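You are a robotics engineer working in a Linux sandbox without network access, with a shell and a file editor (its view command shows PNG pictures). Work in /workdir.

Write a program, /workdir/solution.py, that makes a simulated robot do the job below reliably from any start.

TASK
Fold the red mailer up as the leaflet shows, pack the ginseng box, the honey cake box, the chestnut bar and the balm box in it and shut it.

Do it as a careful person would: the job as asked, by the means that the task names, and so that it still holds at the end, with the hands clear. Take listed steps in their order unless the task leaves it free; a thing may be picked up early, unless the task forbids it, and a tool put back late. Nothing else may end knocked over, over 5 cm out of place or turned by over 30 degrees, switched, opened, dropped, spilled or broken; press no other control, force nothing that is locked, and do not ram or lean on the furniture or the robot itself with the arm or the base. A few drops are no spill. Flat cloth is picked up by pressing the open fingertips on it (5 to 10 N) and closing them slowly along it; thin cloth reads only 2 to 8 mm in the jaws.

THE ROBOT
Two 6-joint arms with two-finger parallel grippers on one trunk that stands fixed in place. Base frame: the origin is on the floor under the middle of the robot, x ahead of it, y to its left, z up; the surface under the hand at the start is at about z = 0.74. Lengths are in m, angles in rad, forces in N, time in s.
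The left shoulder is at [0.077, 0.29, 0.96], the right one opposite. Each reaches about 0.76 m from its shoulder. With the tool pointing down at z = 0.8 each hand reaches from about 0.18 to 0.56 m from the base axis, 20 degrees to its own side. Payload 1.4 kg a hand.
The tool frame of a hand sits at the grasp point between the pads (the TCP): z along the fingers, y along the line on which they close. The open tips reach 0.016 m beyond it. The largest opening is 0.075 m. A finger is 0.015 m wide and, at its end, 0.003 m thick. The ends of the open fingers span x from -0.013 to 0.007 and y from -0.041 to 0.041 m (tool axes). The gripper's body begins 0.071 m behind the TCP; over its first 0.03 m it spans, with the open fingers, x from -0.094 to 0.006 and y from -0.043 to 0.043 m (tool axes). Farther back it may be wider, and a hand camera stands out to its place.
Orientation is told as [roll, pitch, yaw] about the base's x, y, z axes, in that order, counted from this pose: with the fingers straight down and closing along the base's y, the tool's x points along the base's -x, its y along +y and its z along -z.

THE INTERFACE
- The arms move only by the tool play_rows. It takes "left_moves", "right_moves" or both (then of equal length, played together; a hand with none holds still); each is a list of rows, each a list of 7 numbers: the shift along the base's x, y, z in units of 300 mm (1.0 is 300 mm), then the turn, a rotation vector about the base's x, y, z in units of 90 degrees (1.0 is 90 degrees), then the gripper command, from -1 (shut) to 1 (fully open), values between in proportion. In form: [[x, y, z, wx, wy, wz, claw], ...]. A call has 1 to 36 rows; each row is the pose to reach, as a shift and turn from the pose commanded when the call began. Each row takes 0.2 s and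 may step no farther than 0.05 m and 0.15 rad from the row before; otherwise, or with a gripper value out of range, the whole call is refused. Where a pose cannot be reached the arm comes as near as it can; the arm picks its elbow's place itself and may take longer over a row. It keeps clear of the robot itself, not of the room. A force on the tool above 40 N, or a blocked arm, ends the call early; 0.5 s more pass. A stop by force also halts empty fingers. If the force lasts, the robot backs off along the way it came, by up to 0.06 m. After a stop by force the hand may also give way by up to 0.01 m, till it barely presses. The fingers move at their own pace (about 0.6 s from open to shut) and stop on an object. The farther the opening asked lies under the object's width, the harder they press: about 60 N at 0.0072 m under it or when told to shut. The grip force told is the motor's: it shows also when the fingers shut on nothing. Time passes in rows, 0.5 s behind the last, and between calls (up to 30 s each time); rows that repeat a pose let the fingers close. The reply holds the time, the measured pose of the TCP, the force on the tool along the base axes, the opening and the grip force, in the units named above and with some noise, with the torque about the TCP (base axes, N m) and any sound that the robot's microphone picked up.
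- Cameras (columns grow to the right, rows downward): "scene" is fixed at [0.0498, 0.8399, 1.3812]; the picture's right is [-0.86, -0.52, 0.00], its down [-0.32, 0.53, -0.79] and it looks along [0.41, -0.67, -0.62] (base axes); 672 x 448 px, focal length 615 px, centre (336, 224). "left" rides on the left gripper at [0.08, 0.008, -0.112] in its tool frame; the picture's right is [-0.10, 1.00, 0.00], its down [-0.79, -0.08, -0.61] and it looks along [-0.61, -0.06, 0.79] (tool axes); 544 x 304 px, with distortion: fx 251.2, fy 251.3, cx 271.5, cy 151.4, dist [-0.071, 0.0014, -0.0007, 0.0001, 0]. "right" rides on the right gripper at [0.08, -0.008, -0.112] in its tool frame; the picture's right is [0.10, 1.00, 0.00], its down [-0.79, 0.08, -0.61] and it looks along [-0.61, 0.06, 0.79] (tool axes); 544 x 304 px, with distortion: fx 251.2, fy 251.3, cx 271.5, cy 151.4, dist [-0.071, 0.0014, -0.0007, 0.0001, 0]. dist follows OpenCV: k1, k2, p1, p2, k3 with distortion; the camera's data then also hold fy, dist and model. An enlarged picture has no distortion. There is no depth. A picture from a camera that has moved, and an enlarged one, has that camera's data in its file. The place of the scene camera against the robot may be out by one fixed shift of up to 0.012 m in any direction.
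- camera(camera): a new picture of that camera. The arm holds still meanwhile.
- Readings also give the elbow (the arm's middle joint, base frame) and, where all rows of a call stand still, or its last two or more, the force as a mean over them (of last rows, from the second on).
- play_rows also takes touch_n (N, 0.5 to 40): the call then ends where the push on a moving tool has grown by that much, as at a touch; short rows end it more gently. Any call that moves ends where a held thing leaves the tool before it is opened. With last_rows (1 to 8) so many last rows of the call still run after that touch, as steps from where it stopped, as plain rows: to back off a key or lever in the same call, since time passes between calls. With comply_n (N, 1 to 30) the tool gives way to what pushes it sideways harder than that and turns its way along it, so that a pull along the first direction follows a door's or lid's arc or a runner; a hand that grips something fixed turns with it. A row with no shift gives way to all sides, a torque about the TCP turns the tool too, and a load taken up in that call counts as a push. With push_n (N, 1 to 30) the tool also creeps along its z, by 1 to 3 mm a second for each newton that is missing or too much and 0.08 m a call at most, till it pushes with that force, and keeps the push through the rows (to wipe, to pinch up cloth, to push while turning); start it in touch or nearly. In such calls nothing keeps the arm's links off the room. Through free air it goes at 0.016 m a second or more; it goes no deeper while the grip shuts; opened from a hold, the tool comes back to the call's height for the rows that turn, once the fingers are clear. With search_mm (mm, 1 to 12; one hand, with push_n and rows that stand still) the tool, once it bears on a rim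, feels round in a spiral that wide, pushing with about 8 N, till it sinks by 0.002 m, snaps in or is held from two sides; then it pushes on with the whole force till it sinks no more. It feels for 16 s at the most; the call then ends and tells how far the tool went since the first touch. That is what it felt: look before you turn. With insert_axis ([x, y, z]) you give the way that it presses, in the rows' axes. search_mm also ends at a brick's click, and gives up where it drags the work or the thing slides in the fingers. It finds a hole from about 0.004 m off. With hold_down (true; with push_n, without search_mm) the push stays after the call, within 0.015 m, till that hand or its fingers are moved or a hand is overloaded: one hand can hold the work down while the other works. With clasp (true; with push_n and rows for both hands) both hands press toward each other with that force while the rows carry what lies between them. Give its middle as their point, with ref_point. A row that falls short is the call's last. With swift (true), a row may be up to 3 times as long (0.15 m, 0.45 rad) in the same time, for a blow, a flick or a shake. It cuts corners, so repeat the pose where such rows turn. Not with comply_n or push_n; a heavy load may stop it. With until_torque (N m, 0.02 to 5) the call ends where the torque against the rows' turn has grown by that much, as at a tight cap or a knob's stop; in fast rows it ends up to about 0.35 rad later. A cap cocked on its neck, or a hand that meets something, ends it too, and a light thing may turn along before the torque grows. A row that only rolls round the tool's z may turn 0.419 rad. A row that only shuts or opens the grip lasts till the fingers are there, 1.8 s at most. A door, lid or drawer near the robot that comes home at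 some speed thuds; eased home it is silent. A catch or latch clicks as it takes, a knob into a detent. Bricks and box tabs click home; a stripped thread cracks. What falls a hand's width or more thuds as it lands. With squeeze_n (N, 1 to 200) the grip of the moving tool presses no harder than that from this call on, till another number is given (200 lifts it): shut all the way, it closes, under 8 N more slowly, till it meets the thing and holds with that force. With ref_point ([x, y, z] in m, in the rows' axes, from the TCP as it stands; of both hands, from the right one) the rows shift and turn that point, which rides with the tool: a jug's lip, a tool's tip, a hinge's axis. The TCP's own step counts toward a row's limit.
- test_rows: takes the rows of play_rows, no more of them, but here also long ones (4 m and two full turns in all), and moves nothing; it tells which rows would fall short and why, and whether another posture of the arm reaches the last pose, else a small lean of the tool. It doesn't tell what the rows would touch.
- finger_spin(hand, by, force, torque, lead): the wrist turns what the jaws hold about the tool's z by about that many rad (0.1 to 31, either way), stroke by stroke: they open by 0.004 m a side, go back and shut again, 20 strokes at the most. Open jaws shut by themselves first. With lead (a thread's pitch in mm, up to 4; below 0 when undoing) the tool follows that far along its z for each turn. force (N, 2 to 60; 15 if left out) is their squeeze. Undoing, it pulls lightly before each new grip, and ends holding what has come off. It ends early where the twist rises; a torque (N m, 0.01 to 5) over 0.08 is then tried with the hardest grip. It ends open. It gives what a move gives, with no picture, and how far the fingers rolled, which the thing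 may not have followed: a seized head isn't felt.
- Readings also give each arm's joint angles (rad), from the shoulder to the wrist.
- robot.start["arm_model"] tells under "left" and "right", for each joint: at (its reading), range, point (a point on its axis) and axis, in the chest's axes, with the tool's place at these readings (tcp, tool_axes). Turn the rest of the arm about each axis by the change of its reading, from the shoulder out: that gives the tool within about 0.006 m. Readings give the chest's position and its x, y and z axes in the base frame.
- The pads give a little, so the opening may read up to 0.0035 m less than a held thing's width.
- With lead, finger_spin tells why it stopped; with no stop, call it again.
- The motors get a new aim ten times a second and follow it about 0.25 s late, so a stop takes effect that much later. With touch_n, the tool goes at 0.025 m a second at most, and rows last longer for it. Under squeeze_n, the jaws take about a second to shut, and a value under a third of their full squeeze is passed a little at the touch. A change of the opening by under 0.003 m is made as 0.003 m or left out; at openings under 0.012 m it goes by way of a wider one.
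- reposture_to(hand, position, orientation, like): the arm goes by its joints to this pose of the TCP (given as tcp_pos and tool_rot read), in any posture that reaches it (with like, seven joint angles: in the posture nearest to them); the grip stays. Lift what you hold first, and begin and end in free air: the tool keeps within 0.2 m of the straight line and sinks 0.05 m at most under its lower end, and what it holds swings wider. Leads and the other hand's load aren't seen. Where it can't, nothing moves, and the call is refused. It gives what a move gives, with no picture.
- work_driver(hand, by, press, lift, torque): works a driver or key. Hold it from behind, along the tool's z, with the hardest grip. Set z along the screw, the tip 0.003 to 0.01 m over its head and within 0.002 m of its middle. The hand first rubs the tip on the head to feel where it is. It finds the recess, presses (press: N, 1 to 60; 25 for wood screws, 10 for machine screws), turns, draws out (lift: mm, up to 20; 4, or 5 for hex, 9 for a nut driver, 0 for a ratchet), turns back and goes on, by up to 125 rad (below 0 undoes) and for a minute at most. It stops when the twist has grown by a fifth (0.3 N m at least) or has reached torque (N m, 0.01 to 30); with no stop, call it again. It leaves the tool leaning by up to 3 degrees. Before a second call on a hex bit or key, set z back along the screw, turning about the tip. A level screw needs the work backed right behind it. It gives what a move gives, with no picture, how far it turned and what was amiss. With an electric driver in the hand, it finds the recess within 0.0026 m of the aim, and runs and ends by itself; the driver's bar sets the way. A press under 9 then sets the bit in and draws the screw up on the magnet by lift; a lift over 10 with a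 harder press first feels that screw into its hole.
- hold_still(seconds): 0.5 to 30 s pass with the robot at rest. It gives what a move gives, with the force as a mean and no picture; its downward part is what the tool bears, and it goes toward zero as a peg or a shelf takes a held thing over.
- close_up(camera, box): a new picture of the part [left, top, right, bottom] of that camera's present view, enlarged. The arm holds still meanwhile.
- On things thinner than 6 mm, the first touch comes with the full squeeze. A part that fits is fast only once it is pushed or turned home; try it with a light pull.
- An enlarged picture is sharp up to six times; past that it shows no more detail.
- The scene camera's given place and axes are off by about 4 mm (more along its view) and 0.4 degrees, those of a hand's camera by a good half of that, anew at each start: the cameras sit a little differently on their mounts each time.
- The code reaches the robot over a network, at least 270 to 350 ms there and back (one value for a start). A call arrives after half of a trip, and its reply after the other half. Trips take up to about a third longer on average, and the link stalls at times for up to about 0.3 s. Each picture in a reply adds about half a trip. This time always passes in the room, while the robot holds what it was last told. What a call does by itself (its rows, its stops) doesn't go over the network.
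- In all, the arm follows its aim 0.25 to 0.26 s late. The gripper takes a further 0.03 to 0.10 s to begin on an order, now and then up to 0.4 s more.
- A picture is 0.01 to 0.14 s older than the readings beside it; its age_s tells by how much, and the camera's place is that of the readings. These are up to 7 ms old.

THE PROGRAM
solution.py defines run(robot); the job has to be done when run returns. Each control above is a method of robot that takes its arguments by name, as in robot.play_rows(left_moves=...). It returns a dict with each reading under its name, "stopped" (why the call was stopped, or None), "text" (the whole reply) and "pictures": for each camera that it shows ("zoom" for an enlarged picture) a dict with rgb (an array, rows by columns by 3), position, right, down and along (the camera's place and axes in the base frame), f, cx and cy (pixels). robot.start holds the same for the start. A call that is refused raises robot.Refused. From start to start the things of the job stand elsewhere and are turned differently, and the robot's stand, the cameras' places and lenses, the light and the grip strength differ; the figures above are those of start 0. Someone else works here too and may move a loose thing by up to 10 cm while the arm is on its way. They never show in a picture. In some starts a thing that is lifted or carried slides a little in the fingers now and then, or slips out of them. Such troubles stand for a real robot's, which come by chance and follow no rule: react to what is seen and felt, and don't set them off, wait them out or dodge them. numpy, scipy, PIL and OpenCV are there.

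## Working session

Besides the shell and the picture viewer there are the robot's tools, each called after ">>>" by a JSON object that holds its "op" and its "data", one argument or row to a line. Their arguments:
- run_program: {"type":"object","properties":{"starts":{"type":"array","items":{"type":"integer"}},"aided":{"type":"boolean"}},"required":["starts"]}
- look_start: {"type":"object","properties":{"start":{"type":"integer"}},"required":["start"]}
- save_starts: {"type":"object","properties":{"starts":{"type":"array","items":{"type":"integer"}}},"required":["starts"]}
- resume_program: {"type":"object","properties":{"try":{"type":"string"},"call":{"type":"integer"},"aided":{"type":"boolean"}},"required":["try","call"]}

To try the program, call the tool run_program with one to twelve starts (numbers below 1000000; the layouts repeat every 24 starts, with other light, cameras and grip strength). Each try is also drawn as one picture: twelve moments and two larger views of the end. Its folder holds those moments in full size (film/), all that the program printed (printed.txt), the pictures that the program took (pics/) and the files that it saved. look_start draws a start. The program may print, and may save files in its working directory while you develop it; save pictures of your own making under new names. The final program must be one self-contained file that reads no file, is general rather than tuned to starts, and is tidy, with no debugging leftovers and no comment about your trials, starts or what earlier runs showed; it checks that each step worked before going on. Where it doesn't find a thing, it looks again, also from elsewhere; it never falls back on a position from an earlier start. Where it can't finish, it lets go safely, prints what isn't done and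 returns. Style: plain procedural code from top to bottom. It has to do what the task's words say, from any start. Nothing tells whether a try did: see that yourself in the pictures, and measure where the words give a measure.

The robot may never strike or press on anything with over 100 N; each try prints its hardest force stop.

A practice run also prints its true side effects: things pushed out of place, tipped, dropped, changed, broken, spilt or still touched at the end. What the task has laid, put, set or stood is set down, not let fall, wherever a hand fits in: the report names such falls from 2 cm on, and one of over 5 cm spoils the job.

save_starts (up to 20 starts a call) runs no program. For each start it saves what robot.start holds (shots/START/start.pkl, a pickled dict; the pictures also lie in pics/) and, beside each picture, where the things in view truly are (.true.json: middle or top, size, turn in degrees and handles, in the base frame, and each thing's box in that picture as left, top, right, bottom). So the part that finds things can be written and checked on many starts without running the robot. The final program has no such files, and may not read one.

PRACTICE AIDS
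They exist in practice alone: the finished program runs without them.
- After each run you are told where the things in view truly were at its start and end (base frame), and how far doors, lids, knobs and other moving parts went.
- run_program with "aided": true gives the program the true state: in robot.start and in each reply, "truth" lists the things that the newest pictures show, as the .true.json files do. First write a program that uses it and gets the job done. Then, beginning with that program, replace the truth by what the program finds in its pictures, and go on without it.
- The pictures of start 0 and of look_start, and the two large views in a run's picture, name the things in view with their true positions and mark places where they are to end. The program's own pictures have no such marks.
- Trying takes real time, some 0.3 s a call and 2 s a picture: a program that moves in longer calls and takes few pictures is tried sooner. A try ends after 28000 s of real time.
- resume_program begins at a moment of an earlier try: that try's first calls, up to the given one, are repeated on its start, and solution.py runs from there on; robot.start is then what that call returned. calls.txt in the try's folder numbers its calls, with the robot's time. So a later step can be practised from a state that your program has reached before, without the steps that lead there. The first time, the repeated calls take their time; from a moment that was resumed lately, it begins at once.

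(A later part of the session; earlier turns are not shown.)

```bash
cd /workdir && cat src/20_see.py dev/harness.py
```

```text
# ---------------------------------------------------------------- seeing the mailer

def project(view, points):
    """Pixels of points that are given in a camera's own axes."""
    x, y = np.moveaxis(np.clip(points[..., :2] / np.maximum(points[..., 2:], 1e-3), -1.6, 1.6), -1, 0)
    k1, k2, p1, p2, k3 = view.get('dist', np.zeros(5))
    r2 = x * x + y * y
    radial = 1 + r2 * (k1 + r2 * (k2 + r2 * k3))
    x, y = x * radial + 2 * p1 * x * y + p2 * (r2 + 2 * x * x), y * radial + p1 * (r2 + 2 * y * y) + 2 * p2 * x * y
    return np.stack([view['cx'] + view['f'] * x, view['cy'] + view.get('fy', view['f']) * y], -1)


def sample(image, pixels):
    """The image at pixels of any shape; 0 outside it."""
    x, y = (pixels[..., i].reshape(-1, 1).astype(np.float32) for i in (0, 1))
    parts = [cv2.remap(image, x[i:i + 30000], y[i:i + 30000], cv2.INTER_LINEAR) for i in range(0, len(x), 30000)]
    return np.concatenate(parts).reshape(pixels.shape[:-1] + image.shape[2:])


def ramp(values, zero, one):
    return np.clip((values - zero) / (one - zero), 0, 1)


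def redness(rgb):
    """1 where a picture shows the red card, -1 where it surely does not, 0 where the dark robot may hide it."""
    r, g, b = np.moveaxis(cv2.GaussianBlur(rgb.astype(np.float32), (0, 0), 0.7), -1, 0)
    red = ramp(g / (r + 1), 0.66, 0.44) * ramp((g - b) / (np.maximum(r - b, 0) + 2), 0.42, 0.22)
    return (red * ramp(r, 20, 45) - (1 - red) * ramp(g, 50, 75)).astype(np.float32)


def rims(spacing=6):
    """Points along the edge of every panel, on the flat blank."""
    points = {}
    for name, (*_, outline) in PANELS.items():
        corners = np.array([(u, v, 1.5) for u, v in outline])
        points[name] = np.vstack([np.linspace(a, b, int(np.linalg.norm(b - a) / spacing) + 1, endpoint=False)
                                  for a, b in zip(corners, np.roll(corners, -1, 0))])
    return points


RIMS = rims()


def silhouette(view, eye, folds):
    """Points of the mailer's outline as a camera sees it, by panel: their flat places, pixels and outward normals."""
    position, axes = eye
    drawn, seen = np.zeros(view['red'].shape, np.uint8), {}
    for name, (spin, shift) in panel_poses(folds).items():
        flat = RIMS[name] + (0, 0, 1.5 * np.sign((position - shift) @ spin[:, 2] - 1.5))
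        points = (flat @ spin.T + shift - position) @ axes
        pixels = project(view, points)
        if (points[:, 2] > 20).any():
            cv2.fillPoly(drawn, [np.round(pixels * 16).astype(np.int32)], 1, shift=4)
            seen[name] = flat, pixels, (np.abs(points[:, :2]) < 1.3 * points[:, 2:]).all(1)
    found, size = {}, np.array(drawn.shape[::-1])
    for name, (flat, pixels, ahead) in seen.items():
        along = np.roll(pixels, -1, 0) - pixels
        middle = pixels + along / 2
        normal = along[:, ::-1] * (1, -1) / (np.linalg.norm(along, axis=1, keepdims=True) + 1e-9)
        normal *= np.sign((normal * middle).sum(1) @ np.linalg.norm(along, axis=1))
        free = sample(drawn, middle[:, None] + normal[:, None] * [[2.5], [4.5], [7]]).max(1) == 0
        keep = free & ahead & np.roll(ahead, -1) & ((middle > 3) & (middle < size - 4)).all(1)
        if keep.any():
            found[name] = (flat + np.roll(flat, -1, 0))[keep] / 2, middle[keep], normal[keep]
    return found


def find_edges(view, outline, reach):
    """For each point of an outline, the nearest step from red to not red along its normal."""
    edges, steps = {}, np.arange(-reach - 4, reach + 5)
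    for name, (flat, pixels, normal) in outline.items():
        profile = sample(view['red'], pixels[:, None] + normal[:, None] * steps[:, None])
        windows = np.lib.stride_tricks.sliding_window_view(profile, 9, 1)
        inner, outer = windows[..., :4].mean(2), -windows[..., 5:].mean(2)
        best = (np.minimum(inner, outer) + 0.3 * (inner + outer) - 0.3 * np.abs(steps[4:-4]) / reach).argmax(1)
        rows = np.arange(len(best))
        inner, outer = inner[rows, best, None], outer[rows, best, None]
        clear = np.minimum(inner, outer)[:, 0] > 0.4
        offset = steps[4:-4][best] + ramp(windows[rows, best], -outer.clip(0.4), inner.clip(0.4)).sum(1) - 4.5
        if clear.any():
            edges[name] = flat[clear], (pixels + normal * offset[:, None])[clear], normal[clear]
    return edges


def misfit(view, eye, poses, edges):
    """By how many pixels the mailer's outline misses the edges found for it."""
    if not edges:
        return np.zeros(0)
    points = np.vstack([flat @ poses[name][0].T + poses[name][1] for name, (flat, _, _) in edges.items()])
    pixels, normals = (np.vstack([edge[i] for edge in edges.values()]) for i in (1, 2))
    return ((project(view, (points - eye[0]) @ eye[1]) - pixels) * normals).sum(1)


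def fit(views, model, spread, reaches):
    """Finds the small corrections with which model(corrections) -> (cameras, folds) matches the pictures.

    spread is the root of their covariance beforehand. Gives them, their covariance, and how many points of the
    outline each picture shows in place.
    """
    x = np.zeros(len(spread))
    for reach in reaches:
        eyes, folds = model(spread @ x)
        edges = [find_edges(view, silhouette(view, eye, folds), reach) for view, eye in zip(views, eyes)]

        def errors(x):
            eyes, folds = model(spread @ x)
            poses = panel_poses(folds)
            return [misfit(view, eye, poses, found) for view, eye, found in zip(views, eyes, edges)]

        error = np.concatenate(errors(x))
        slopes = np.stack([(np.concatenate(errors(x + step)) - error) / 0.01 for step in np.eye(len(x)) * 0.01], 1)
        change = np.zeros(len(x))
        for scale in (reach, reach / 2, reach / 4, reach / 4):
            weight = 1 / (1 + ((error + slopes @ change) / scale) ** 2) ** 2 / (2 + reach / 3) ** 2
            normal = slopes.T @ (slopes * weight[:, None]) + np.eye(len(x))
            change = -np.linalg.solve(normal, slopes.T @ (weight * error) + x)
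        x += change
    return spread @ x, spread @ np.linalg.solve(normal, spread.T), [int((np.abs(e) < 2).sum()) for e in errors(x)]


def as_view(camera, picture):
    """A picture together with its camera's pose: on the tool for a hand's camera, in the room for the scene camera."""
    position, axes = picture['position'], np.stack([picture['right'], picture['down'], picture['along']], 1)
    view = dict(picture, camera=camera, red=redness(picture['rgb']), mount=(position, axes))
    if camera in HANDS:
        tcp, tool_axes = S.read[camera]
        view.update(read=(tcp, tool_axes), lines=joint_lines(camera, tcp, tool_axes),
                    mount=((position - tcp) @ tool_axes, tool_axes.T @ axes))
    return view


def picture(camera):
    return as_view(camera, S.robot.camera(camera=camera)['pictures'][camera])


def camera_pose(view, errors=None):
    errors = (errors or S.errors)[view['camera']]
    position, axes = view['mount'][0] + errors[-6:-3], turn(errors[-3:]) @ view['mount'][1]
    if view['camera'] in HANDS:
        tcp, tool_axes = true_pose(view['camera'], *view['read'], errors, view['lines'])
        position, axes = tcp + tool_axes @ position, tool_axes @ axes
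    return position, axes


def eye_of(pose, place=None):
    """A camera's pose in the frame of the mailer, which stands at a place (x, y, yaw)."""
    x, y, yaw = frame() if place is None else place
    axes = yawed(yaw)
    return (pose[0] - (x, y, TABLE)) @ axes * 1000, axes.T @ pose[1]


def calibrate(views, place_doubt=(0.015, 0.015, 3)):
    """Learns the errors of the arms and the cameras, and where the flat blank lies, from pictures of it."""
    arm = [0.012, 0.012, 0.012, 0.06, 0.035, 0.05] + [0.008] * 3 + [0.007] * 3 + [0.0022] * 3 + [0.004] * 3
    doubt = np.diag(arm + arm + [0.008] * 3 + [0.007] * 3) if S.doubt is None else S.doubt

    def corrected(x):
        return {name: S.errors[name] + part for name, part in zip(S.errors, np.split(x, (18, 36, 42)))}

    def model(x):
        errors = corrected(x)
        return [eye_of(camera_pose(view, errors), frame() + x[42:]) for view in views], {}

    x, covariance, found = fit(views, model, block_diag(doubt, np.diag(place_doubt)), (36, 28, 20, 14, 9, 5, 3, 3))
    S.errors, S.doubt = corrected(x), np.linalg.cholesky(covariance[:42, :42])
    set_frame(*(frame() + x[42:]))
    for hand in S.sent:
        S.aim[hand] = (*true_pose(hand, *S.sent[hand]), S.aim[hand][2])
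        S.pos[hand], S.rot[hand] = true_pose(hand, *S.read[hand])
    return found


def look(*loose, cameras=('scene',) + HANDS, doubt=(0.008, 0.008, 3)):
    """Finds anew where the partly folded mailer stands, and the angles of the panels named."""
    views = [picture(camera) for camera in cameras]
    return refit(views, loose, doubt)


def refit(views, loose, doubt=(0.008, 0.008, 3)):
    poses = [camera_pose(view) for view in views]

    def model(x):
        wobbles = x[3 + len(loose):].reshape(-1, 3)
        eyes = [eye_of((position, turn(wobble) @ axes), frame() + x[:3]) for (position, axes), wobble in zip(poses, wobbles)]
        return eyes, {**S.folds, **{name: S.folds.get(name, 0) + change for name, change in zip(loose, x[3:])}}

    x, covariance, found = fit(views, model, np.diag([*doubt] + [8] * len(loose) + [0.003] * 3 * len(views)), (24, 16, 10, 6, 4, 3))
    S.folds = model(x)[1]
    set_frame(*(frame() + x[:3]))
    return np.sqrt(np.diag(covariance))[:3 + len(loose)], found

# ---------------- dev harness
import pickle,builtins,time
np.set_printoptions(precision=1,suppress=True,linewidth=200)
_LOG=open('log.txt','w')
def print(*a): builtins.print(*a,file=_LOG);_LOG.flush()
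S.truth={};S.n=0
_note=note
def note(r):
    for t in r.get('truth',[]): S.truth[t['name']]=t
    if r.get('stopped') and 'changed by as much' not in r['stopped']: print('   !!',r['stopped'][:140])
    for l in r.get('text','').split('\n'):
        if 'out of reach' in l or any(w in l.lower() for w in('sound','heard','click','microph')): print('   !!',l[:200])
    return _note(r)
def start(robot):
    S.robot=robot;note(robot.start)
    for h in HANDS: S.sent[h]=S.read[h];S.aim[h]=(S.pos[h],S.rot[h],S.gap[h] if S.gap[h]>4 else 0)
S.T=np.zeros(3);S.Tc=np.zeros(2)
def to_cal(x,y,yaw): return np.r_[S.Tc+yawed(S.T[2])[:2,:2]@((x,y)-S.Tc)+S.T[:2],yaw+S.T[2]]
def true_place(): m=S.truth['red mailer'];return to_cal(*m['centre'][:2],m['yaw'])
def true_frame(): set_frame(*true_place())
def tie():
    m=S.truth['red mailer'];S.Tc=np.array(m['centre'][:2]);S.T=frame()-(*S.Tc,m['yaw']);print('tie',S.T*(1e3,1e3,1),*[np.degrees(S.errors[h][:6]) for h in HANDS])
def now(n): return 0 if mocked() else S.truth['red mailer '+n]['now']
def ang():
    t={x['name']:x for x in S.reply.get('truth',[])};m=S.truth['red mailer']
    return ' '.join(f"{''.join(w[0] for w in n.split()[2:])}={x['now']:.0f}" for n,x in sorted(t.items()) if 'now' in x and abs(x['now'])>0.9)+f" |M{np.round(local(np.r_[true_place()[:2],m['centre'][2]]),0)} {true_place()[2]-frame()[2]:.0f}"+(f" tilt{m['tilt']}" if m['tilt'] else '')
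def dbg(tag,*hs):
    print(f"{tag} #{0 if mocked() else S.robot.n}",' '.join(f"{h[0]}{np.round(tip(h))} lag{np.round(lag(h))} F{np.round(S.axes.T@S.force[h],1)}"+(f" o{S.gap[h]:.1f}" if S.gap[h]>1 else '')+(f" g{S.reply[h+'_finger_force']:.0f} T{S.reply[h+'_torque'][0]:.2f}" if S.gap[h]>1 and S.reply.get(h+'_finger_force',0)>3 else '') for h in hs).replace('. ',' ').replace('.]',']').replace('  ',' '),ang())
def proj(c,P):
    d=np.asarray(P,float)-c['position'];z=d@c['along'];return c['cx']+c['f']*(d@c['right'])/z,c['cy']+c['f']*(d@c['down'])/z
def keep(tag,r,key):
    for t in r.get('truth',[]): S.truth[t['name']]=t
    S.reply=dict(S.reply,truth=r.get('truth',[]))
    S.n+=1;pic=r['pictures'][key]
    if replaying(): return pic
    pickle.dump(dict(tag=tag,pic=pic,p=dict(S.pos),R=dict(S.rot),o=dict(S.gap),truth=dict(S.truth)),open(f'k{S.n:03d}_{tag}.pkl','wb'))
    return pic
def snap(tag,point=None,w=0.55,cam='scene'):
    if mocked(): return
    if point is None or cam!='scene' or not hasattr(S,'scene'):
        pic=keep(tag,S.robot.camera(camera=cam),cam)
        if cam=='scene': S.scene=pic
        return
    P=world(point);u,v=proj(S.scene,P);s=w*S.scene['f']/np.linalg.norm(P-S.scene['position'])
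    keep(tag,S.robot.close_up(camera='scene',box=[int(x) for x in(max(0,u-s/2),max(0,v-s/3),min(672,u+s/2),min(448,v+s/3))]),'zoom')
def picture(camera):
    r=S.robot.camera(camera=camera);pic=r['pictures'][camera]
    for t in r.get('truth',[]): S.truth[t['name']]=t
    S.n+=1;v=as_view(camera,pic)
    if camera=='scene': S.scene=pic
    if not replaying(): pickle.dump(dict(tag='%d'%S.robot.n,view={k:x for k,x in v.items() if k!='red'},pic=pic,errors=S.errors,frame=frame(),folds=dict(S.folds),truth=dict(S.truth),place=true_place(),gap=dict(S.gap)),open(f'v{S.robot.n:03d}_{camera}.pkl','wb'))
    return v
LONG={'outer':'outer wall','top':'wall top','inner':'inner wall','front':'front wall','back':'back wall','wing':'lid wing','flap':'tuck flap'}
def tname(n): return 'red mailer '+' '.join(n.split()[:-1]+[LONG.get(n.split()[-1],n.split()[-1])])
def locate(*loose,**k):
    if mocked(): return
    sd,found=look(*loose,**k);e=(frame()-true_place())*(1e3,1e3,1)
    print(f'look #{S.robot.n} err',e,'sd',sd[:3]*(1e3,1e3,1),found,' '.join(f"{n}={S.folds[n]:.0f}/{S.truth.get(tname(n),{}).get('now',-99):.0f}" for n in loose))
    if np.hypot(*e[:2])>5 or abs(e[2])>2: print('   LOOK OFF');true_frame()
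def mocked(): return type(S.robot).__name__=='Mock'
import glob,os,json
class Proxy:
    """records replies; on a resumed try serves the recorded ones first"""
    def __init__(s,robot):
        s.r=robot;s.Refused=robot.Refused;s.old=[];s.start=robot.start;s.f=open('rec.pkl','wb');s.i=open('rec.idx','w');s.n=0
        if robot.start.get('t',0)>0.05:
            key=s.key(robot.start);best=None
            for d in sorted(glob.glob('/workdir/runs/*/rec.idx'),reverse=True)[:150]:
                for n,l in enumerate(open(d)):
                    k=json.loads(l)
                    if n and abs(k[0]-key[0])<0.6 and len(k)==len(key):
                        e=np.abs(np.subtract(k,key)[1:]).max()+.001*abs(k[0]-key[0])
                        if best is None or e<best[0]-1e-9: best=e,d,n
            assert best[0]<.002,best
            f=open(best[1][:-3]+'pkl','rb');recs=[pickle.load(f) for _ in range(best[2]+1)]
            builtins.print('resumed',best,file=_LOG);s.start=recs[0][1];s.old=recs[1:]
        s.put('start',s.start)
    def key(s,r): return [r.get('t',0)]+[float(x) for h in HANDS for x in r.get(h+'_tcp_pos',[])]
    def put(s,name,r):
        pickle.dump((name,r),s.f);s.f.flush();s.i.write(json.dumps(s.key(r))+'\n');s.i.flush()
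    def __getattr__(s,name):
        def call(**k):
            if s.old:
                n,r=s.old.pop(0)
                if n!=name: builtins.print('REPLAY MISMATCH',s.n,n,name,file=_LOG)
            else: r=getattr(s.r,name)(**k)
            s.n+=1;s.put(name,r);return r
        return call
_start=start
def start(robot): _start(robot if type(robot).__name__=='Mock' else Proxy(robot))
def replaying(): return not mocked() and len(S.robot.old)>0
_print=print
def print(*a):
    if not (S.robot is not None and replaying()): _print(*a)

_survey=survey
def survey():
    if not mocked(): f=_survey();print('survey',f);tie();return
    global picture,calibrate
    picture=lambda c:None;calibrate=lambda v:None;_survey()
```

```bash
cd /workdir && cat dev/geo.py dev/mock.py dev/kin.py dev/which.py; cat tmp/t5.py; cat tmp/l.sh; ls runs/049_start9 | head -80; tail -60 runs/049_start9/log.txt
```

```text
"""offline clearance checks: exec after src/*.py"""
import glob
for f in sorted(glob.glob('/workdir/src/1*.py')): exec(open(f).read())
exec(open('/workdir/dev/kin.py').read());exec(open('/workdir/dev/coll.py').read())
np.set_printoptions(precision=0,suppress=True,linewidth=200)
def _box(x,y,z,n=5):
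    g=np.stack(np.meshgrid(np.linspace(*x,n),np.linspace(*y,n),np.linspace(*z,n)),-1).reshape(-1,3)
    return g
def hand_points(gap):
    "tool frame, mm, origin at the tips"
    P={}
    for k,sg in (('f+',1),('f-',-1)):
        q=[]
        for d in (0,8,16,24,32,40,48,56,64,72,80,87):
            lo=np.interp(d,(0,46,68,87),(-5.5,-48,-94,-94));th=np.interp(d,(0,27,70,87),(3,6,20,20))
            for x in np.linspace(lo,6,6): q+=[(x,sg*gap/2,-d),(x,sg*min(gap/2+th,max(43,gap/2+3+d*.05)),-d)]
        q=np.array(q);P[k]=q[q[:,2]>-20];P['s'+k[1]]=q[q[:,2]<-20]
    P['body']=_box((-94,6),(-43,43),(-117,-87),8)
    a=np.linspace(0,6.28,16);P['wrist']=np.array([(-44+38*np.cos(t),38*np.sin(t),-z) for t in a for z in np.arange(120,225,12)])
    P['cam']=np.vstack([_box((73,97),(-20,20),(-146,-122),3),_box((0,75),(-12,12),(-140,-120),6)])
    return P
def poly_dist(Q,poly):
    poly=np.array(poly,float);a=poly;b=np.roll(poly,-1,0);e=b-a;d=Q[:,None,:2]-a[None]
    t=np.clip((d*e).sum(2)/(e*e).sum(1),0,1);edge=np.linalg.norm(d-t[...,None]*e,axis=2).min(1)
    cr=e[:,0]*d[...,1]-e[:,1]*d[...,0];inside=(cr>=0).all(1)|(cr<=0).all(1)
    return np.hypot(np.where(inside,0,edge),Q[:,2]-1.5)-1.5
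def clear(wp,folds,skip=()):
    "min distance per (hand part, panel); wp = at(...) waypoint"
    p,R,gap=wp;out={};o=local(p+TIP*R[:,2]);Rl=S.axes.T@R;poses=panel_poses(folds)
    for part,Q in hand_points(gap or 0).items():
        Q=o+Q@Rl.T;out[part,'table']=Q[:,2].min()
        for n,(A,t) in poses.items(): out[part,n]=poly_dist((Q-t)@A,PANELS[n][3]).min()
    return {k:v for k,v in out.items() if not any(k[1]==s or (k[0][0],k[1])==s or k==s for s in skip)}
def worst(c,n=2): return ' '.join(f"{k[0]}/{k[1]}={v:.0f}" for k,v in sorted(c.items(),key=lambda x:x[1])[:n])
def kin(h,wp):
    "joint margin deg, spare reach mm, slab mm"
    q,_,sp=ik(h,wp[0],wp[1]);m=np.minimum(q-LIM[:,0],LIM[:,1]-q);C=caps(h,wp[0],wp[1])
    slab=min((np.hypot(max(P[0]-.161,0),max(P[2]-.876,0))-r)*1e3 for i,r in ((2,.066),(3,.044),(4,.04),(5,.018)) for P in C[i])
    return np.degrees(m.min()),m.argmin()+1,sp*1e3,slab
def arms(l,r):
    A,B=caps('left',*l[:2]),caps('right',*r[:2]);rr=[.06,.075,.072,.046,.04,.018,.012]
    return min((segd(*A[i],*B[j])-rr[i]-rr[j]+(.03 if max(i,j)<2 else 0))*1e3 for i in range(7) for j in range(7))
def ks(h,wp): m,j,sp,sl=kin(h,wp);return f"J{j}:{m:.0f} reach{sp:.0f} slab{sl:.0f}"
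def ori(lu,lv,roll):
    "lean (deg) of the hand toward +u, +v; roll: direction of straight edge, 0 = toward robot (-v), 90 = +u"
    return tool((-tan(lu),-tan(lv),-1),(sin(roll),-cos(roll),0))
def score(h,wp,F,skip,other=None,cap=25):
    m,j,sp,sl=kin(h,wp);c=min(min(v*(3 if k[0][0]=='s' and ('f',k[1]) in skip and v>0 else 1) for k,v in clear(wp,f,skip).items()) for f in (F if isinstance(F,list) else [F]))
    a=99 if other is None else arms(wp,other) if h=='left' else arms(other,wp)
    return min(c,cap,m*1.5,sp,sl,a),c,m,sp,sl,a
def search(h,cases,lus,lvs,rolls,gap=0,n=4,finger=0):
    "cases: (point,folds,skip,other)"
    out=[]
    for lu in lus:
        for lv in lvs:
            for r in rolls:
                R=ori(lu,lv,r)
                if min(kin(h,at(c[0],R,gap,finger))[0] for c in cases)<5: continue
                s=np.array([score(h,at(p,R,gap,finger),F,sk,o) for p,F,sk,o in cases]).min(0);out.append((s[0]-.002*(abs(lu)+abs(lv)),lu,lv,r,s))
    for o in sorted(out,key=lambda x:-x[0])[:n]: print('  lu,lv,roll',o[1:4],'clear,J,reach,slab,arms',o[4][1:])
def path_search(h,cases,grid,lim=(16,16,46),gap=0,finger=0):
    G=np.array(grid);T=[]
    for p,F,sk,o in cases:
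        T.append([score(h,at(p,ori(*g),gap,finger),F,sk,o)[0] if kin(h,at(p,ori(*g),gap,finger))[0]>5 else -99 for g in G])
    D=np.abs(G[:,None]-G[None]);ok=(D<=lim).all(2);cost=(D/lim).sum(2)*.3
    val=np.array(T[0],float);pen=np.zeros(len(G));back=[]
    for t in T[1:]:
        m=np.where(ok,np.minimum(val[None,:],np.array(t)[:,None])-pen[None,:]-cost,-999);j=m.argmax(1);back.append(j)
        val,pen=np.minimum(val[j],t),pen[j]+cost[np.arange(len(G)),j]
    i=(val-pen).argmax();seq=[i]
    for j in back[::-1]: seq.append(j[seq[-1]])
    for c,i,t in zip(cases,seq[::-1],T): wp=at(c[0],ori(*G[i]),gap,finger);print(' ',np.round(c[0]),G[i],round(t[i]),worst(clear(wp,c[1][-1] if isinstance(c[1],list) else c[1],c[2])),ks(h,wp))
import functools
_HP={}
def fast(wp,poses,names,ear=None,lowtip=True):
    "min clearance of the hand to the named panels (+ shaft to table); and of the shaft to the pushed panel"
    p,R,gap=wp;g=round(gap or 0)
    if g not in _HP:
        P=hand_points(g);_HP[g]=np.vstack([P[k] for k in('f+','f-')]),np.vstack([v for k,v in P.items() if k[0]!='f'])
    o=local(p+TIP*R[:,2]);Rl=S.axes.T@R;F,B=[o+Q@Rl.T for Q in _HP[g]];A=np.vstack([F,B]);c=B[:,2].min()-3;e=99
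    for ps in poses:
        for n in names:
            Q=((B if lowtip and n in('back','front') else A)-ps[n][1])@ps[n][0];Q=Q[np.abs(Q[:,2])<35]
            if len(Q): c=min(c,poly_dist(Q,PANELS[n][3]).min())
        if ear:
            Q=(B-ps[ear][1])@ps[ear][0];Q=Q[np.abs(Q[:,2])<35]
            if len(Q): e=min(e,poly_dist(Q,PANELS[ear][3]).min())
    return c,e
def anneal(f,x,sig,n=1500,seed=0):
    rng=np.random.default_rng(seed);x=np.array(x,float);best=f(x)
    for i in range(n):
        y=x+rng.normal(size=x.shape)*sig*(rng.random(x.shape)<.3)*rng.choice([.25,.6,1.5]);v=f(y)
        if v>best: best,x=v,y
    return best,x
"""dry run: python3 dev/mock.py x y yaw  -> reach margins / arm gaps of solution.py per dbg tag"""
import sys,os,numpy as np
os.chdir('/workdir/tmp')
G={};exec(open('/workdir/solution.py').read(),G);K={'np':np};exec(open('/workdir/dev/kin.py').read(),K);exec(open('/workdir/dev/coll.py').read(),K)
from scipy.spatial.transform import Rotation as Rot
DOWN=np.diag([-1.,1,-1])
class Mock:
    mock=1
    class Refused(Exception): pass
    def __init__(s,x,y,yaw):
        s.p={'left':np.array([.31,.2,.97]),'right':np.array([.34,-.2,.95])};s.R={h:DOWN for h in s.p};s.o={h:.075 for h in s.p};s.t=0;s.m=(x,y,yaw);s.w={};s.start=s.rep()
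    def rep(s,stop=None):
        r={'t':round(s.t),'stopped':stop,'text':'','truth':[dict(name='red mailer',centre=[*s.m[:2],.741],yaw=s.m[2],tilt=0)]}
        for h in s.p: r.update({h+'_tcp_pos':s.p[h],h+'_tool_rot':Rot.from_matrix(s.R[h]@DOWN.T).as_euler('xyz'),h+'_ft_force':np.zeros(3),h+'_opening':s.o[h],h+'_torque':np.zeros(3)})
        return r
    def rec(s,k,v,info=''):
        if k not in s.w or v<s.w[k][0]: s.w[k]=(v,info)
    def check(s):
        C={}
        for h in s.p:
            q,_,sp=K['ik'](h,s.p[h],s.R[h]);L=K['LIM'];m=np.minimum(q-L[:,0],L[:,1]-q)
            s.rec(h[0]+'J',np.degrees(m.min()),f'j{m.argmin()+1}');s.rec(h[0]+'reach',sp*1e3);C[h]=K['caps'](h,s.p[h],s.R[h])
            for i,r in ((2,.066),(3,.044),(4,.04),(5,.018)):
                for P in C[h][i]: s.rec('slab',(np.hypot(max(P[0]-.161,0),max(P[2]-.876,0))-r)*1e3,h[0]+str(i))
        r=[.06,.075,.072,.046,.04,.018,.012]
        for i in range(7):
            for j in range(7): s.rec('arms',(K["segd"](*C["left"][i],*C["right"][j])-r[i]-r[j]+(.03 if max(i,j)<2 else -.022 if 5 in(i,j) else 0))*1e3,f'{i}{j}')
    def play_rows(s,touch_n=None,**k):
        b={h:(s.p[h],s.R[h]) for h in s.p};hs=[h for h in s.p if h+'_moves' in k];s.t+=.85
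        for i in range(len(k[hs[0]+'_moves'])):
            s.t+=.2
            for h in hs:
                w=np.array(k[h+'_moves'][i]);s.p[h]=b[h][0]+w[:3]*.3;s.R[h]=Rot.from_rotvec(w[3:6]*np.pi/2).as_matrix()@b[h][1];s.o[h]=(w[6]+1)*.0375
            s.check()
            if touch_n and any((s.p[h]+.016*s.R[h][:,2])[2]<.743 for h in hs): return s.rep('changed by as much')
        return s.rep()
    def hold_still(s,seconds): s.t+=seconds;return s.rep()
def dbg(tag,*h):
    R=G['S'].robot;lim=dict(lJ=8,rJ=8,lreach=15,rreach=15,slab=15,arms=25)
    bad=' '.join(f'{k}={v:.0f}{"("+i+")" if i else ""}' for k,(v,i) in R.w.items() if v<lim[k] or 'all' in sys.argv)
    if bad: print(f'  {tag}: {bad}')
    R.w={}
G['dbg']=dbg;G['print']=lambda *a:None
poses=[(.40,-.04,-105),(.37,-.08,-105),(.42,0,-105)] if len(sys.argv)<4 else [tuple(map(float,sys.argv[1:4]))]
for m in poses:
    print(m);G['S'].origin=None;R=Mock(*m);G['run'](R);dbg('end');print('  time',round(R.t))
LIM=np.array([[-2.58,3.01],[-1.535,2.059],[0.035,3.054],[-1.535,1.535],[0.035,3.106],[-2.059,2.059]])
def ik(h,p,R):
    """joint angles, joint points, spare reach"""
    s=1. if h=='left' else -1.
    W=np.asarray(p)-0.1663*R[:,2]-0.0439*R[:,0]
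    B=np.array([0.06,0.3*s,0.96]);d=W-B
    az=np.arctan2(d[1],d[0]);e=np.array([np.cos(az),np.sin(az),0]);n=np.array([-e[1],e[0],0])
    z=R[:,2];a5=np.arctan2(z@e,z[2])
    if a5<-np.pi/2+0.6: a5+=2*np.pi
    d5=np.sin(a5)*e+np.cos(a5)*np.array([0,0,1.])
    side=np.arcsin(np.clip(z@n,-1,1))
    P5=W-0.074*d5;r=(P5-B)@e-0.02;zz=P5[2]-B[2];L=np.hypot(r,zz)
    l1,l2=0.264,0.2522
    b=np.arccos(np.clip((L*L-l1*l1-l2*l2)/(2*l1*l2),-1,1))
    q2=np.arctan2(r,zz)-np.arctan2(l2*np.sin(b),l1+l2*np.cos(b))
    q4=b+0.2404;q5=a5-q2-q4
    a6=np.cross(d5,n);y0=np.cross(a6,z)
    roll=np.arctan2(-R[:,0]@y0,-R[:,0]@a6)
    q=np.array([-s*az,q2,q4,q5,np.pi/2+s*side,s*roll])
    E=B+e*(0.02+l1*np.sin(q2))+np.array([0,0,l1*np.cos(q2)])
    return q,(B+0.02*e,E,P5,W),l1+l2-L
def margin(h,p,R):
    q,_,sp=ik(h,p,R)
    return min((q-LIM[:,0]).min(),(LIM[:,1]-q).min(),sp*10)
LAY={0: (0.444, -0.078, 23), 1: (0.386, -0.005, -101), 2: (0.298, -0.003, -77), 3: (0.404, 0.015, -120), 4: (0.437, 0.072, -101), 5: (0.389, 0.006, -77), 6: (0.454, -0.11, -108), 7: (0.368, 0.07, -109), 8: (0.316, 0.038, -99), 9: (0.415, -0.005, -101), 10: (0.379, -0.14, -61), 11: (0.357, 0.045, -99), 12: (0.324, -0.07, -90), 13: (0.409, -0.024, -96), 14: (0.371, -0.005, -87), 15: (0.431, -0.093, -108), 16: (0.4, -0.083, -106), 17: (0.433, 0.107, -122), 18: (0.317, -0.143, -85), 19: (0.399, 0.034, -106), 20: (0.408, 0.043, -106), 21: (0.476, -0.199, -114), 22: (0.392, -0.242, -74), 23: (0.379, -0.133, -90)}
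def which():
    m=S.truth['red mailer'];return min(LAY,key=lambda s:np.hypot(LAY[s][0]-m['centre'][0],LAY[s][1]-m['centre'][1])+abs(LAY[s][2]-m['yaw'])*0.003)
exec(open('/workdir/dev/geo.py').read())
import sys,time
BOX={'front':89,'back':89,**{h+e:90 for h in HANDS for e in(' front ear',' back ear',' outer',' top',' inner')}}
hand='right';side=1
K=[-25,0,45,90,125,165];A=[-25,0,20,45,70,90,110,125,145,165]
def pt(angle, radius=42, z=148, behind=7): return (side * (97.5 + radius * cos(angle) + behind * sin(angle)),(67.5 - radius * sin(angle) + behind * cos(angle)), z)
PS={a:[panel_poses({**BOX,'right wing':max(a,0)})] for a in A}
def f(x,show=False):
    s=[]
    for a in A:
        l=[np.interp(a,K,x[:,i]) for i in range(3)];set_frame(.39,0,-88);wp=at(pt(a),leaning(hand,*l),0)
        c,e=fast(wp,PS[a],('lid','flap','right top'),'right wing',False);m,j,sp,sl=kin(hand,wp)
        ar=arms(at((-65,68,228),leaning('left',50,0,90),0),wp) if a>100 else 99
        s.append(min(c+(12 if a>150 else 0),e*3+6,m*1.2,sp,sl,ar-20,30))
        if show: print(a,np.round(l),round(c),round(e),ks(hand,wp),round(ar))
    s=np.array(s);return -np.log(np.exp(-s/3).mean())*3-.01*np.abs(np.diff(x,axis=0)).sum()
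init={0:[(55,0,0),(55,0,0),(55,10,0),(50,25,0),(35,35,0),(20,40,0)],1:[(55,0,90),(55,0,90),(55,10,90),(50,25,90),(35,35,90),(20,40,90)]}[int(sys.argv[1])]
t=time.time();b,x=anneal(f,init,np.array([4,5,12]),600);print(b,np.round(x).tolist(),time.time()-t);f(x,True)
#!/bin/bash
# logs of the newest run (or given prefix)
cd /workdir; p=${1:-$(ls runs | tail -1 | cut -c1-3)}
for d in runs/${p}*; do echo "== $d"; cut -c1-190 $d/log.txt | grep -E "${2:-.}"; grep -A8 Traceback $d/printed.txt | tail -8; done
calls.txt
film
film.png
k037_narrow.pkl
k038_pressed.pkl
k039_pressed.pkl
k043_narrow.pkl
k044_pressed.pkl
k045_pressed.pkl
k049_right.pkl
log.txt
pics
printed.txt
rec.idx
rec.pkl
solution.py
v217_scene.pkl
v218_left.pkl
v219_right.pkl
v265_scene.pkl
v266_left.pkl
v267_right.pkl
resumed (np.float64(0.00019999999999997797), '/workdir/runs/048_start9/rec.idx', 178)
down #178 l[-217 -48  19] lag[ 0 -0 0] F[-1.3 -0.2 1.5] r[ 63 -70 42] lag[ 6 -2 -6] F[ 2.5 -0.2 15.9] o2.5 g54 T0.19 fw=90 lfe=90 liw=6 low=11 lwt=7 rbe=89 rfe=92 riw=1 row=36 rwt=1 |M[ 2. -3.  2.] -0
raised #179 l[-121 -16 106] lag[3 1 3] F[-0.1 1.8 0.1] fw=90 lbe=90 lfe=90 liw=6 low=79 lwt=7 rbe=89 rfe=92 row=36 rwt=1 |M[ 2. -3.  2.] -0
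nudged #182 l[-140  67 129] lag[ 2 -0 1] F[-0.9 1.5 0.7] fw=90 lbe=90 liw=1 llw=2 low=36 lwt=1 rbe=89 rfe=92 riw=1 row=36 rwt=1 |M[ 2. -3.  2.] -0
left alone #184 l[-229  18 132] lag[ 4 2 -2] F[-0.5 1.3 -1.2] bw=88 fw=90 liw=1 llw=2 lwt=1 rbe=89 rfe=92 riw=1 row=36 rwt=1 |M[ 2. -3.  2.] -0
raised #186 l[-120 -16 106] lag[2 1 4] F[-0.4 -1.2 -0.6] r[ 63 -70 42] lag[ 7 -3 -6] F[ 1.2 -0.8 15 ] o2.5 g54 T0.15 fw=90 lbe=90 lfe=90 liw=3 llw=1 low=82 lwt=4 rbe=89 rfe=92 row=36 rwt=1 |M[ 2. -3.  2.] -0
rolled #188 l[-105 -12  76] lag[ 4 0 -0] F[-1.2 -0.9 2.6] o74.5 r[ 63 -70 42] lag[ 7 -3 -6] F[ 2.2 -1 12.2] o2.5 g54 T0.14 fw=90 lbe=90 lfe=90 liw=13 llw=1 low=90 lwt=67 rbe=89 rfe=92 row=36 rwt=1 |M[ 2. -3.  1.] -0
over #189 l[-101 -10  48] lag[-0 -2 -2] F[-1 -1.3 3.8] o74.9 fw=90 lbe=90 lfe=90 liw=17 llw=1 low=90 lwt=100 rbe=89 rfe=92 row=36 rwt=1 |M[ 2. -3.  1.] -0
half #190 l[-90 -8 34] lag[-4 -4 -2] F[-0.5 -0.8 2.9] o38.9 fw=90 lbe=90 lfe=90 liw=37 llw=1 low=90 lwt=99 rbe=89 rfe=92 row=36 rwt=1 |M[ 2. -3.  1.] -0
deep #191 l[-93 -8 20] lag[-4 -4 -2] F[0.4 0.3 3.6] o33.1 bw=88 fw=90 lbe=90 lfe=90 liw=53 low=90 lwt=99 rbe=89 rfe=92 row=36 rwt=1 |M[ 2. -3.  1.] -0
   !! stopped in row 6 (left hand): the held thing left the tool; the commanded pose is now the measured one
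leant #192 l[-95 15 21] lag[0 0 0] F[-1.3 -1.6 1.5] o25.6 g8 T-0.02 bw=88 fw=89 lbe=90 lfe=90 liw=64 low=89 lwt=97 rbe=89 rfe=92 row=36 rwt=1 |M[ 4. 10.  1.] -4
   !! stopped in row 3 (left hand): the held thing left the tool; the commanded pose is now the measured one
gap20 #193 l[-103  24  27] lag[0 0 0] F[-2.6 -1.6 -0.1] o12.2 g12 T-0.14 fw=87 lbe=90 lfe=90 liw=107 llw=1 low=90 lwt=69 rbe=88 rfe=92 row=36 rwt=1 |M[ 2. 18.  3.] -3 tilt1
   !! stopped in row 3 (left hand): the held thing left the tool; the commanded pose is now the measured one
gap15 #194 l[-103  25  28] lag[0 0 0] F[-0.6 -0.2 0.6] o15.1 fw=86 lbe=90 lfe=90 liw=101 llw=1 low=89 lwt=72 rbe=88 rfe=92 row=36 rwt=1 |M[ 1. 19.  3.] -3 tilt1
   !! stopped in row 3 (left hand): the held thing left the tool; the commanded pose is now the measured one
gap11 #195 l[-105  26  28] lag[0 0 0] F[ 0.4 -1.5 -0.1] o10.8 fw=86 lbe=90 lfe=90 liw=103 llw=1 low=90 lwt=76 rbe=88 rfe=92 row=36 rwt=1 |M[ 1. 19.  3.] -3 tilt1
   !! heard: click, click
touched #199 l[-100  30  21] lag[-0 0 0] F[-0.3 -1.9 2 ] o10.8 fw=86 lbe=90 lfe=90 liw=98 llw=1 low=90 lwt=82 rbe=88 rfe=92 row=36 rwt=1 |M[ 6. 21.  2.] -3
pressed12 #200 l[-100  29  19] lag[ -8 -11 -14] F[-2.2 -5.2 20.5] o11.2 fw=86 lbe=90 lfe=90 liw=98 llw=1 low=90 lwt=82 rbe=88 rfe=92 row=36 rwt=1 |M[ 6. 21.  1.] -3
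pressed22 #201 l[-101  27  15] lag[-14 -19 -22] F[-2.2 -8.5 28.2] o11.2 fw=86 lbe=90 lfe=90 liw=98 llw=1 low=90 lwt=82 rbe=88 rfe=92 row=36 rwt=1 |M[ 6. 21.  1.] -3
eased #203 l[-103  25  28] lag[-2 3 4] F[-0.1 -0.8 -0.5] o10.8 fw=88 lbe=90 lfe=90 liw=97 llw=1 low=90 lwt=82 rbe=88 rfe=92 row=36 rwt=1 |M[ 4. 18.  3.] -2 tilt2
opened #204 l[-102  27  30] lag[1 1 2] F[-0.3 -1 -0.1] o26.6 fw=88 lbe=90 lfe=90 liw=97 llw=1 low=90 lwt=82 rbe=88 rfe=92 row=36 rwt=1 |M[ 4. 18.  3.] -2 tilt2
touched #208 l[-105  28  24] lag[0 0 0] F[-0 -0.3 -0.9] o13.7 fw=87 lbe=90 lfe=90 liw=94 llw=1 low=90 lwt=85 rbe=88 rfe=92 row=36 rwt=1 |M[ 2. 14.  2.] -1
pressed12 #209 l[-104  27  20] lag[ -8 -11 -12] F[ 0.1 -4.2 16.5] o13.7 fw=87 lbe=90 lfe=90 liw=89 llw=1 low=90 lwt=90 rbe=88 rfe=92 row=36 rwt=1 |M[ 2. 14.  1.] -1
pressed22 #210 l[-106  25  15] lag[-14 -19 -20] F[-2.9 -7.7 28.7] o14.0 fw=87 lbe=90 lfe=90 liw=89 llw=1 low=90 lwt=90 rbe=88 rfe=92 row=36 rwt=1 |M[ 2. 14.  1.] -1
eased #212 l[-104  26  30] lag[0 2 2] F[-0  1.1 -1.1] o13.7 fw=88 lbe=90 lfe=90 liw=88 llw=1 low=90 lwt=91 rbe=88 rfe=92 row=36 rwt=1 |M[ 2. 14.  3.] -0 tilt1
opened #213 l[-101  26  30] lag[-1 2 2] F[ 0.2 -0.4 0.8] o26.6 fw=88 lbe=90 lfe=90 liw=88 llw=1 low=90 lwt=91 rbe=88 rfe=92 row=36 rwt=1 |M[ 2. 14.  3.] -0 tilt1
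off #214 l[-106  19  98] lag[1 1 2] F[ 0.3 0.1 -1.4] o33.8 fw=88 lbe=90 lfe=90 liw=88 llw=1 low=90 lwt=91 rbe=88 rfe=92 row=36 rwt=1 |M[ 1. 14.  3.] -0 tilt1
look #219 err [ 0.6  1.8 -0.3] sd [0.8 1.4 0.2] [157, 61, 132] back=88/88 left outer=89/90
nudged #228 r[138 69 130] lag[ 0 -2 0] F[-0.4 1.3 -0.4] fw=89 lbe=90 lfe=90 liw=88 low=90 lwt=91 rbe=88 riw=1 rlw=4 row=36 rwt=1 |M[ 2. -2.  2.] 0
left alone #230 r[227 18 129] lag[-2 2 1] F[ 1  1.2 -0.4] bw=90 fw=89 lbe=90 lfe=90 liw=88 low=90 lwt=91 riw=1 rlw=1 row=36 rwt=1 |M[ 2. -2.  2.] 0
raised #232 l[-65 -70 41] lag[-11 -6 -5] F[-0.1 -1.1 12.4] o2.5 g54 T-0.13 r[121 -15 109] lag[-2 0 1] F[1 1.8 0.2] fw=89 lfe=90 liw=88 low=90 lwt=91 rbe=89 rfe=92 riw=3 rlw=1 row=83 rwt=4 |M[ 2. -2.  2.] 0
rolled #234 l[-65 -70 41] lag[-11 -6 -5] F[-0.4 -0.3 13.3] o2.5 g54 T0.07 r[105 -12 77] lag[-4 -0 -1] F[ 2.2 -2.1 2.6] o74.9 fw=89 lfe=90 liw=88 low=90 lwt=91 rbe=90 rfe=92 riw=13 rlw=1 row=90 rwt=68 |M[ 2. -2.  1.] 0
over #235 r[101 -9 48] lag[ 1 -3 -2] F[ 0.7 -1.1 3.2] o74.9 fw=89 lfe=90 liw=88 low=90 lwt=91 rbe=90 rfe=92 riw=14 rlw=1 row=90 rwt=99 |M[ 2. -2.  1.] 0
half #236 r[93 -8 35] lag[ 1 -4 -3] F[-0.2 0.3 3.4] o38.9 fw=89 lbe=90 lfe=90 liw=88 low=90 lwt=91 rbe=90 rfe=91 riw=37 row=90 rwt=99 |M[ 2. -2.  1.] 0
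deep #237 r[96 -8 20] lag[ 0 -4 -2] F[0.8 1.4 3.1] o31.0 fw=89 lbe=90 lfe=90 liw=88 low=90 lwt=91 rbe=90 rfe=91 riw=56 row=90 rwt=99 |M[ 2. -2.  1.] 0
leant #238 r[98 22 26] lag[2 6 4] F[-1.2 -1.3 -1.1] o26.6 fw=89 lbe=90 lfe=90 liw=88 low=90 lwt=91 rbe=90 rfe=90 riw=60 row=90 rwt=98 |M[-0.  1.  2.] 2
gap20 #239 r[99 23 26] lag[2 5 4] F[ 1.6 -2.7 2.1] o22.3 g22 T0.47 fw=89 lbe=90 lfe=90 liw=88 low=90 lwt=91 rbe=90 rfe=90 riw=71 row=90 rwt=91 |M[-0.  1.  2.] 2
gap15 #240 r[101 24 27] lag[2 4 3] F[ 1.3 -3.2 -0.1] o16.2 g8 T0.18 fw=89 lbe=90 lfe=90 liw=88 low=90 lwt=91 rbe=90 rfe=90 riw=95 row=90 rwt=76 |M[-1.  2.  2.] 2
gap11 #241 r[102 25 27] lag[3 3 3] F[ 0.7 -3.4 2 ] o13.7 g17 T0.24 fw=89 lbe=90 lfe=90 liw=88 low=90 lwt=91 rbe=90 rfe=90 riw=103 row=90 rwt=71 |M[-1.  2.  1.] 2
touched #245 r[102 25 27] lag[-0 -0 0] F[ 0.9 -1  1.6] o11.9 g9 T0.08 fw=89 lbe=90 lfe=90 liw=88 low=90 lwt=91 rbe=90 rfe=90 riw=106 row=90 rwt=70 |M[-1.  2.  1.] 2
pressed12 #246 r[103 24 24] lag[ 6 -14 -15] F[ 1.4 -5.2 12.4] o11.9 g9 T0.07 fw=89 lbe=90 lfe=90 liw=88 low=90 lwt=91 rbe=90 rfe=90 riw=106 row=90 rwt=70 |M[-1.  2.  1.] 2
pressed22 #247 r[104 24 21] lag[ 11 -27 -26] F[ 0.3 -3.1 17.7] o11.9 g8 T0.02 fw=89 lbe=90 lfe=90 liw=88 low=90 lwt=91 rbe=90 rfe=90 riw=106 row=90 rwt=70 |M[-1.  3.  1.] 2
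pressed32 #248 r[106 20 15] lag[ 16 -36 -33] F[ 2 -4.6 28.4] o11.9 g9 T0.07 fw=89 lbe=90 lfe=90 liw=88 low=90 lwt=91 rbe=90 rfe=90 riw=107 row=90 rwt=70 |M[-1.  3.  1.] 2
   !! stopped in row 12 (right hand): the held thing left the tool; the commanded pose is now the measured one
eased #250 r[106 21 23] lag[0 0 0] F[ 0.2 -0.2 0.6] o8.6 g54 T0.04 fw=88 lbe=90 lfe=90 liw=89 low=90 lwt=91 rbe=90 rfe=90 riw=106 row=90 rwt=74 |M[-0.  1.  2.] 0
opened #251 r[102 28 31] lag[-1 0 1] F[-0.4 1 -0.2] o27.4 fw=88 lfe=90 liw=89 low=90 lwt=91 rbe=90 rfe=90 riw=103 rlw=1 row=90 rwt=76 |M[-0.  1.  2.] 0
   !! heard: click, click
touched #255 r[105 30 25] lag[-0 0 -0] F[-0.4 1.2 -0.4] o14.4 fw=89 lfe=90 liw=89 low=90 lwt=91 rbe=90 rfe=90 riw=99 rlw=1 row=90 rwt=81 |M[-0.  1.  2.] 1
pressed12 #256 r[104 29 21] lag[ 7 -14 -15] F[ 2.2 -7.1 20.5] o14.8 fw=89 lbe=90 lfe=90 liw=89 low=90 lwt=91 rbe=90 rfe=90 riw=90 row=90 rwt=90 |M[-0.  1.  1.] 1
pressed22 #257 r[106 27 17] lag[ 11 -25 -25] F[ 1 -9.7 27.7] o14.8 fw=89 lbe=90 lfe=90 liw=89 low=90 lwt=91 rbe=90 rfe=90 riw=90 row=90 rwt=90 |M[-0.  2.  1.] 1
   !! stopped in row 3 (right hand): the force on the tool passed its limit at 43 N (the readings are from after the stop); the commanded pose is 
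eased #260 r[106 20 21] lag[-3 8 11] F[ 0  0.4 -0.8] o14.4 fw=89 lbe=90 lfe=90 liw=89 low=90 lwt=91 rbe=90 rfe=90 riw=89 row=90 rwt=90 |M[-0.  2.  2.] 1
opened #261 r[105 20 21] lag[-4 8 11] F[ 0.4 -0.1 0.1] o27.4 fw=89 lbe=90 lfe=90 liw=89 low=90 lwt=91 rbe=90 rfe=90 riw=89 row=90 rwt=90 |M[-0.  2.  2.] 1
off #262 r[109 13 90] lag[-4 7 10] F[ 0.1 0.5 -0.7] o33.5 fw=89 lfe=90 liw=89 low=90 lwt=91 rbe=90 rfe=90 riw=89 rlw=1 row=90 rwt=90 |M[-0.  2.  2.] 1
look #267 err [ 2.2  0.1 -0. ] sd [0.9 1.6 0.2] [149, 102, 59] back=90/90 right outer=88/90
right #268  fw=89 liw=89 low=90 lwt=91 rbe=90 rfe=90 riw=89 rlw=1 row=90 rwt=90 |M[-0. -2.  1.] 0
```

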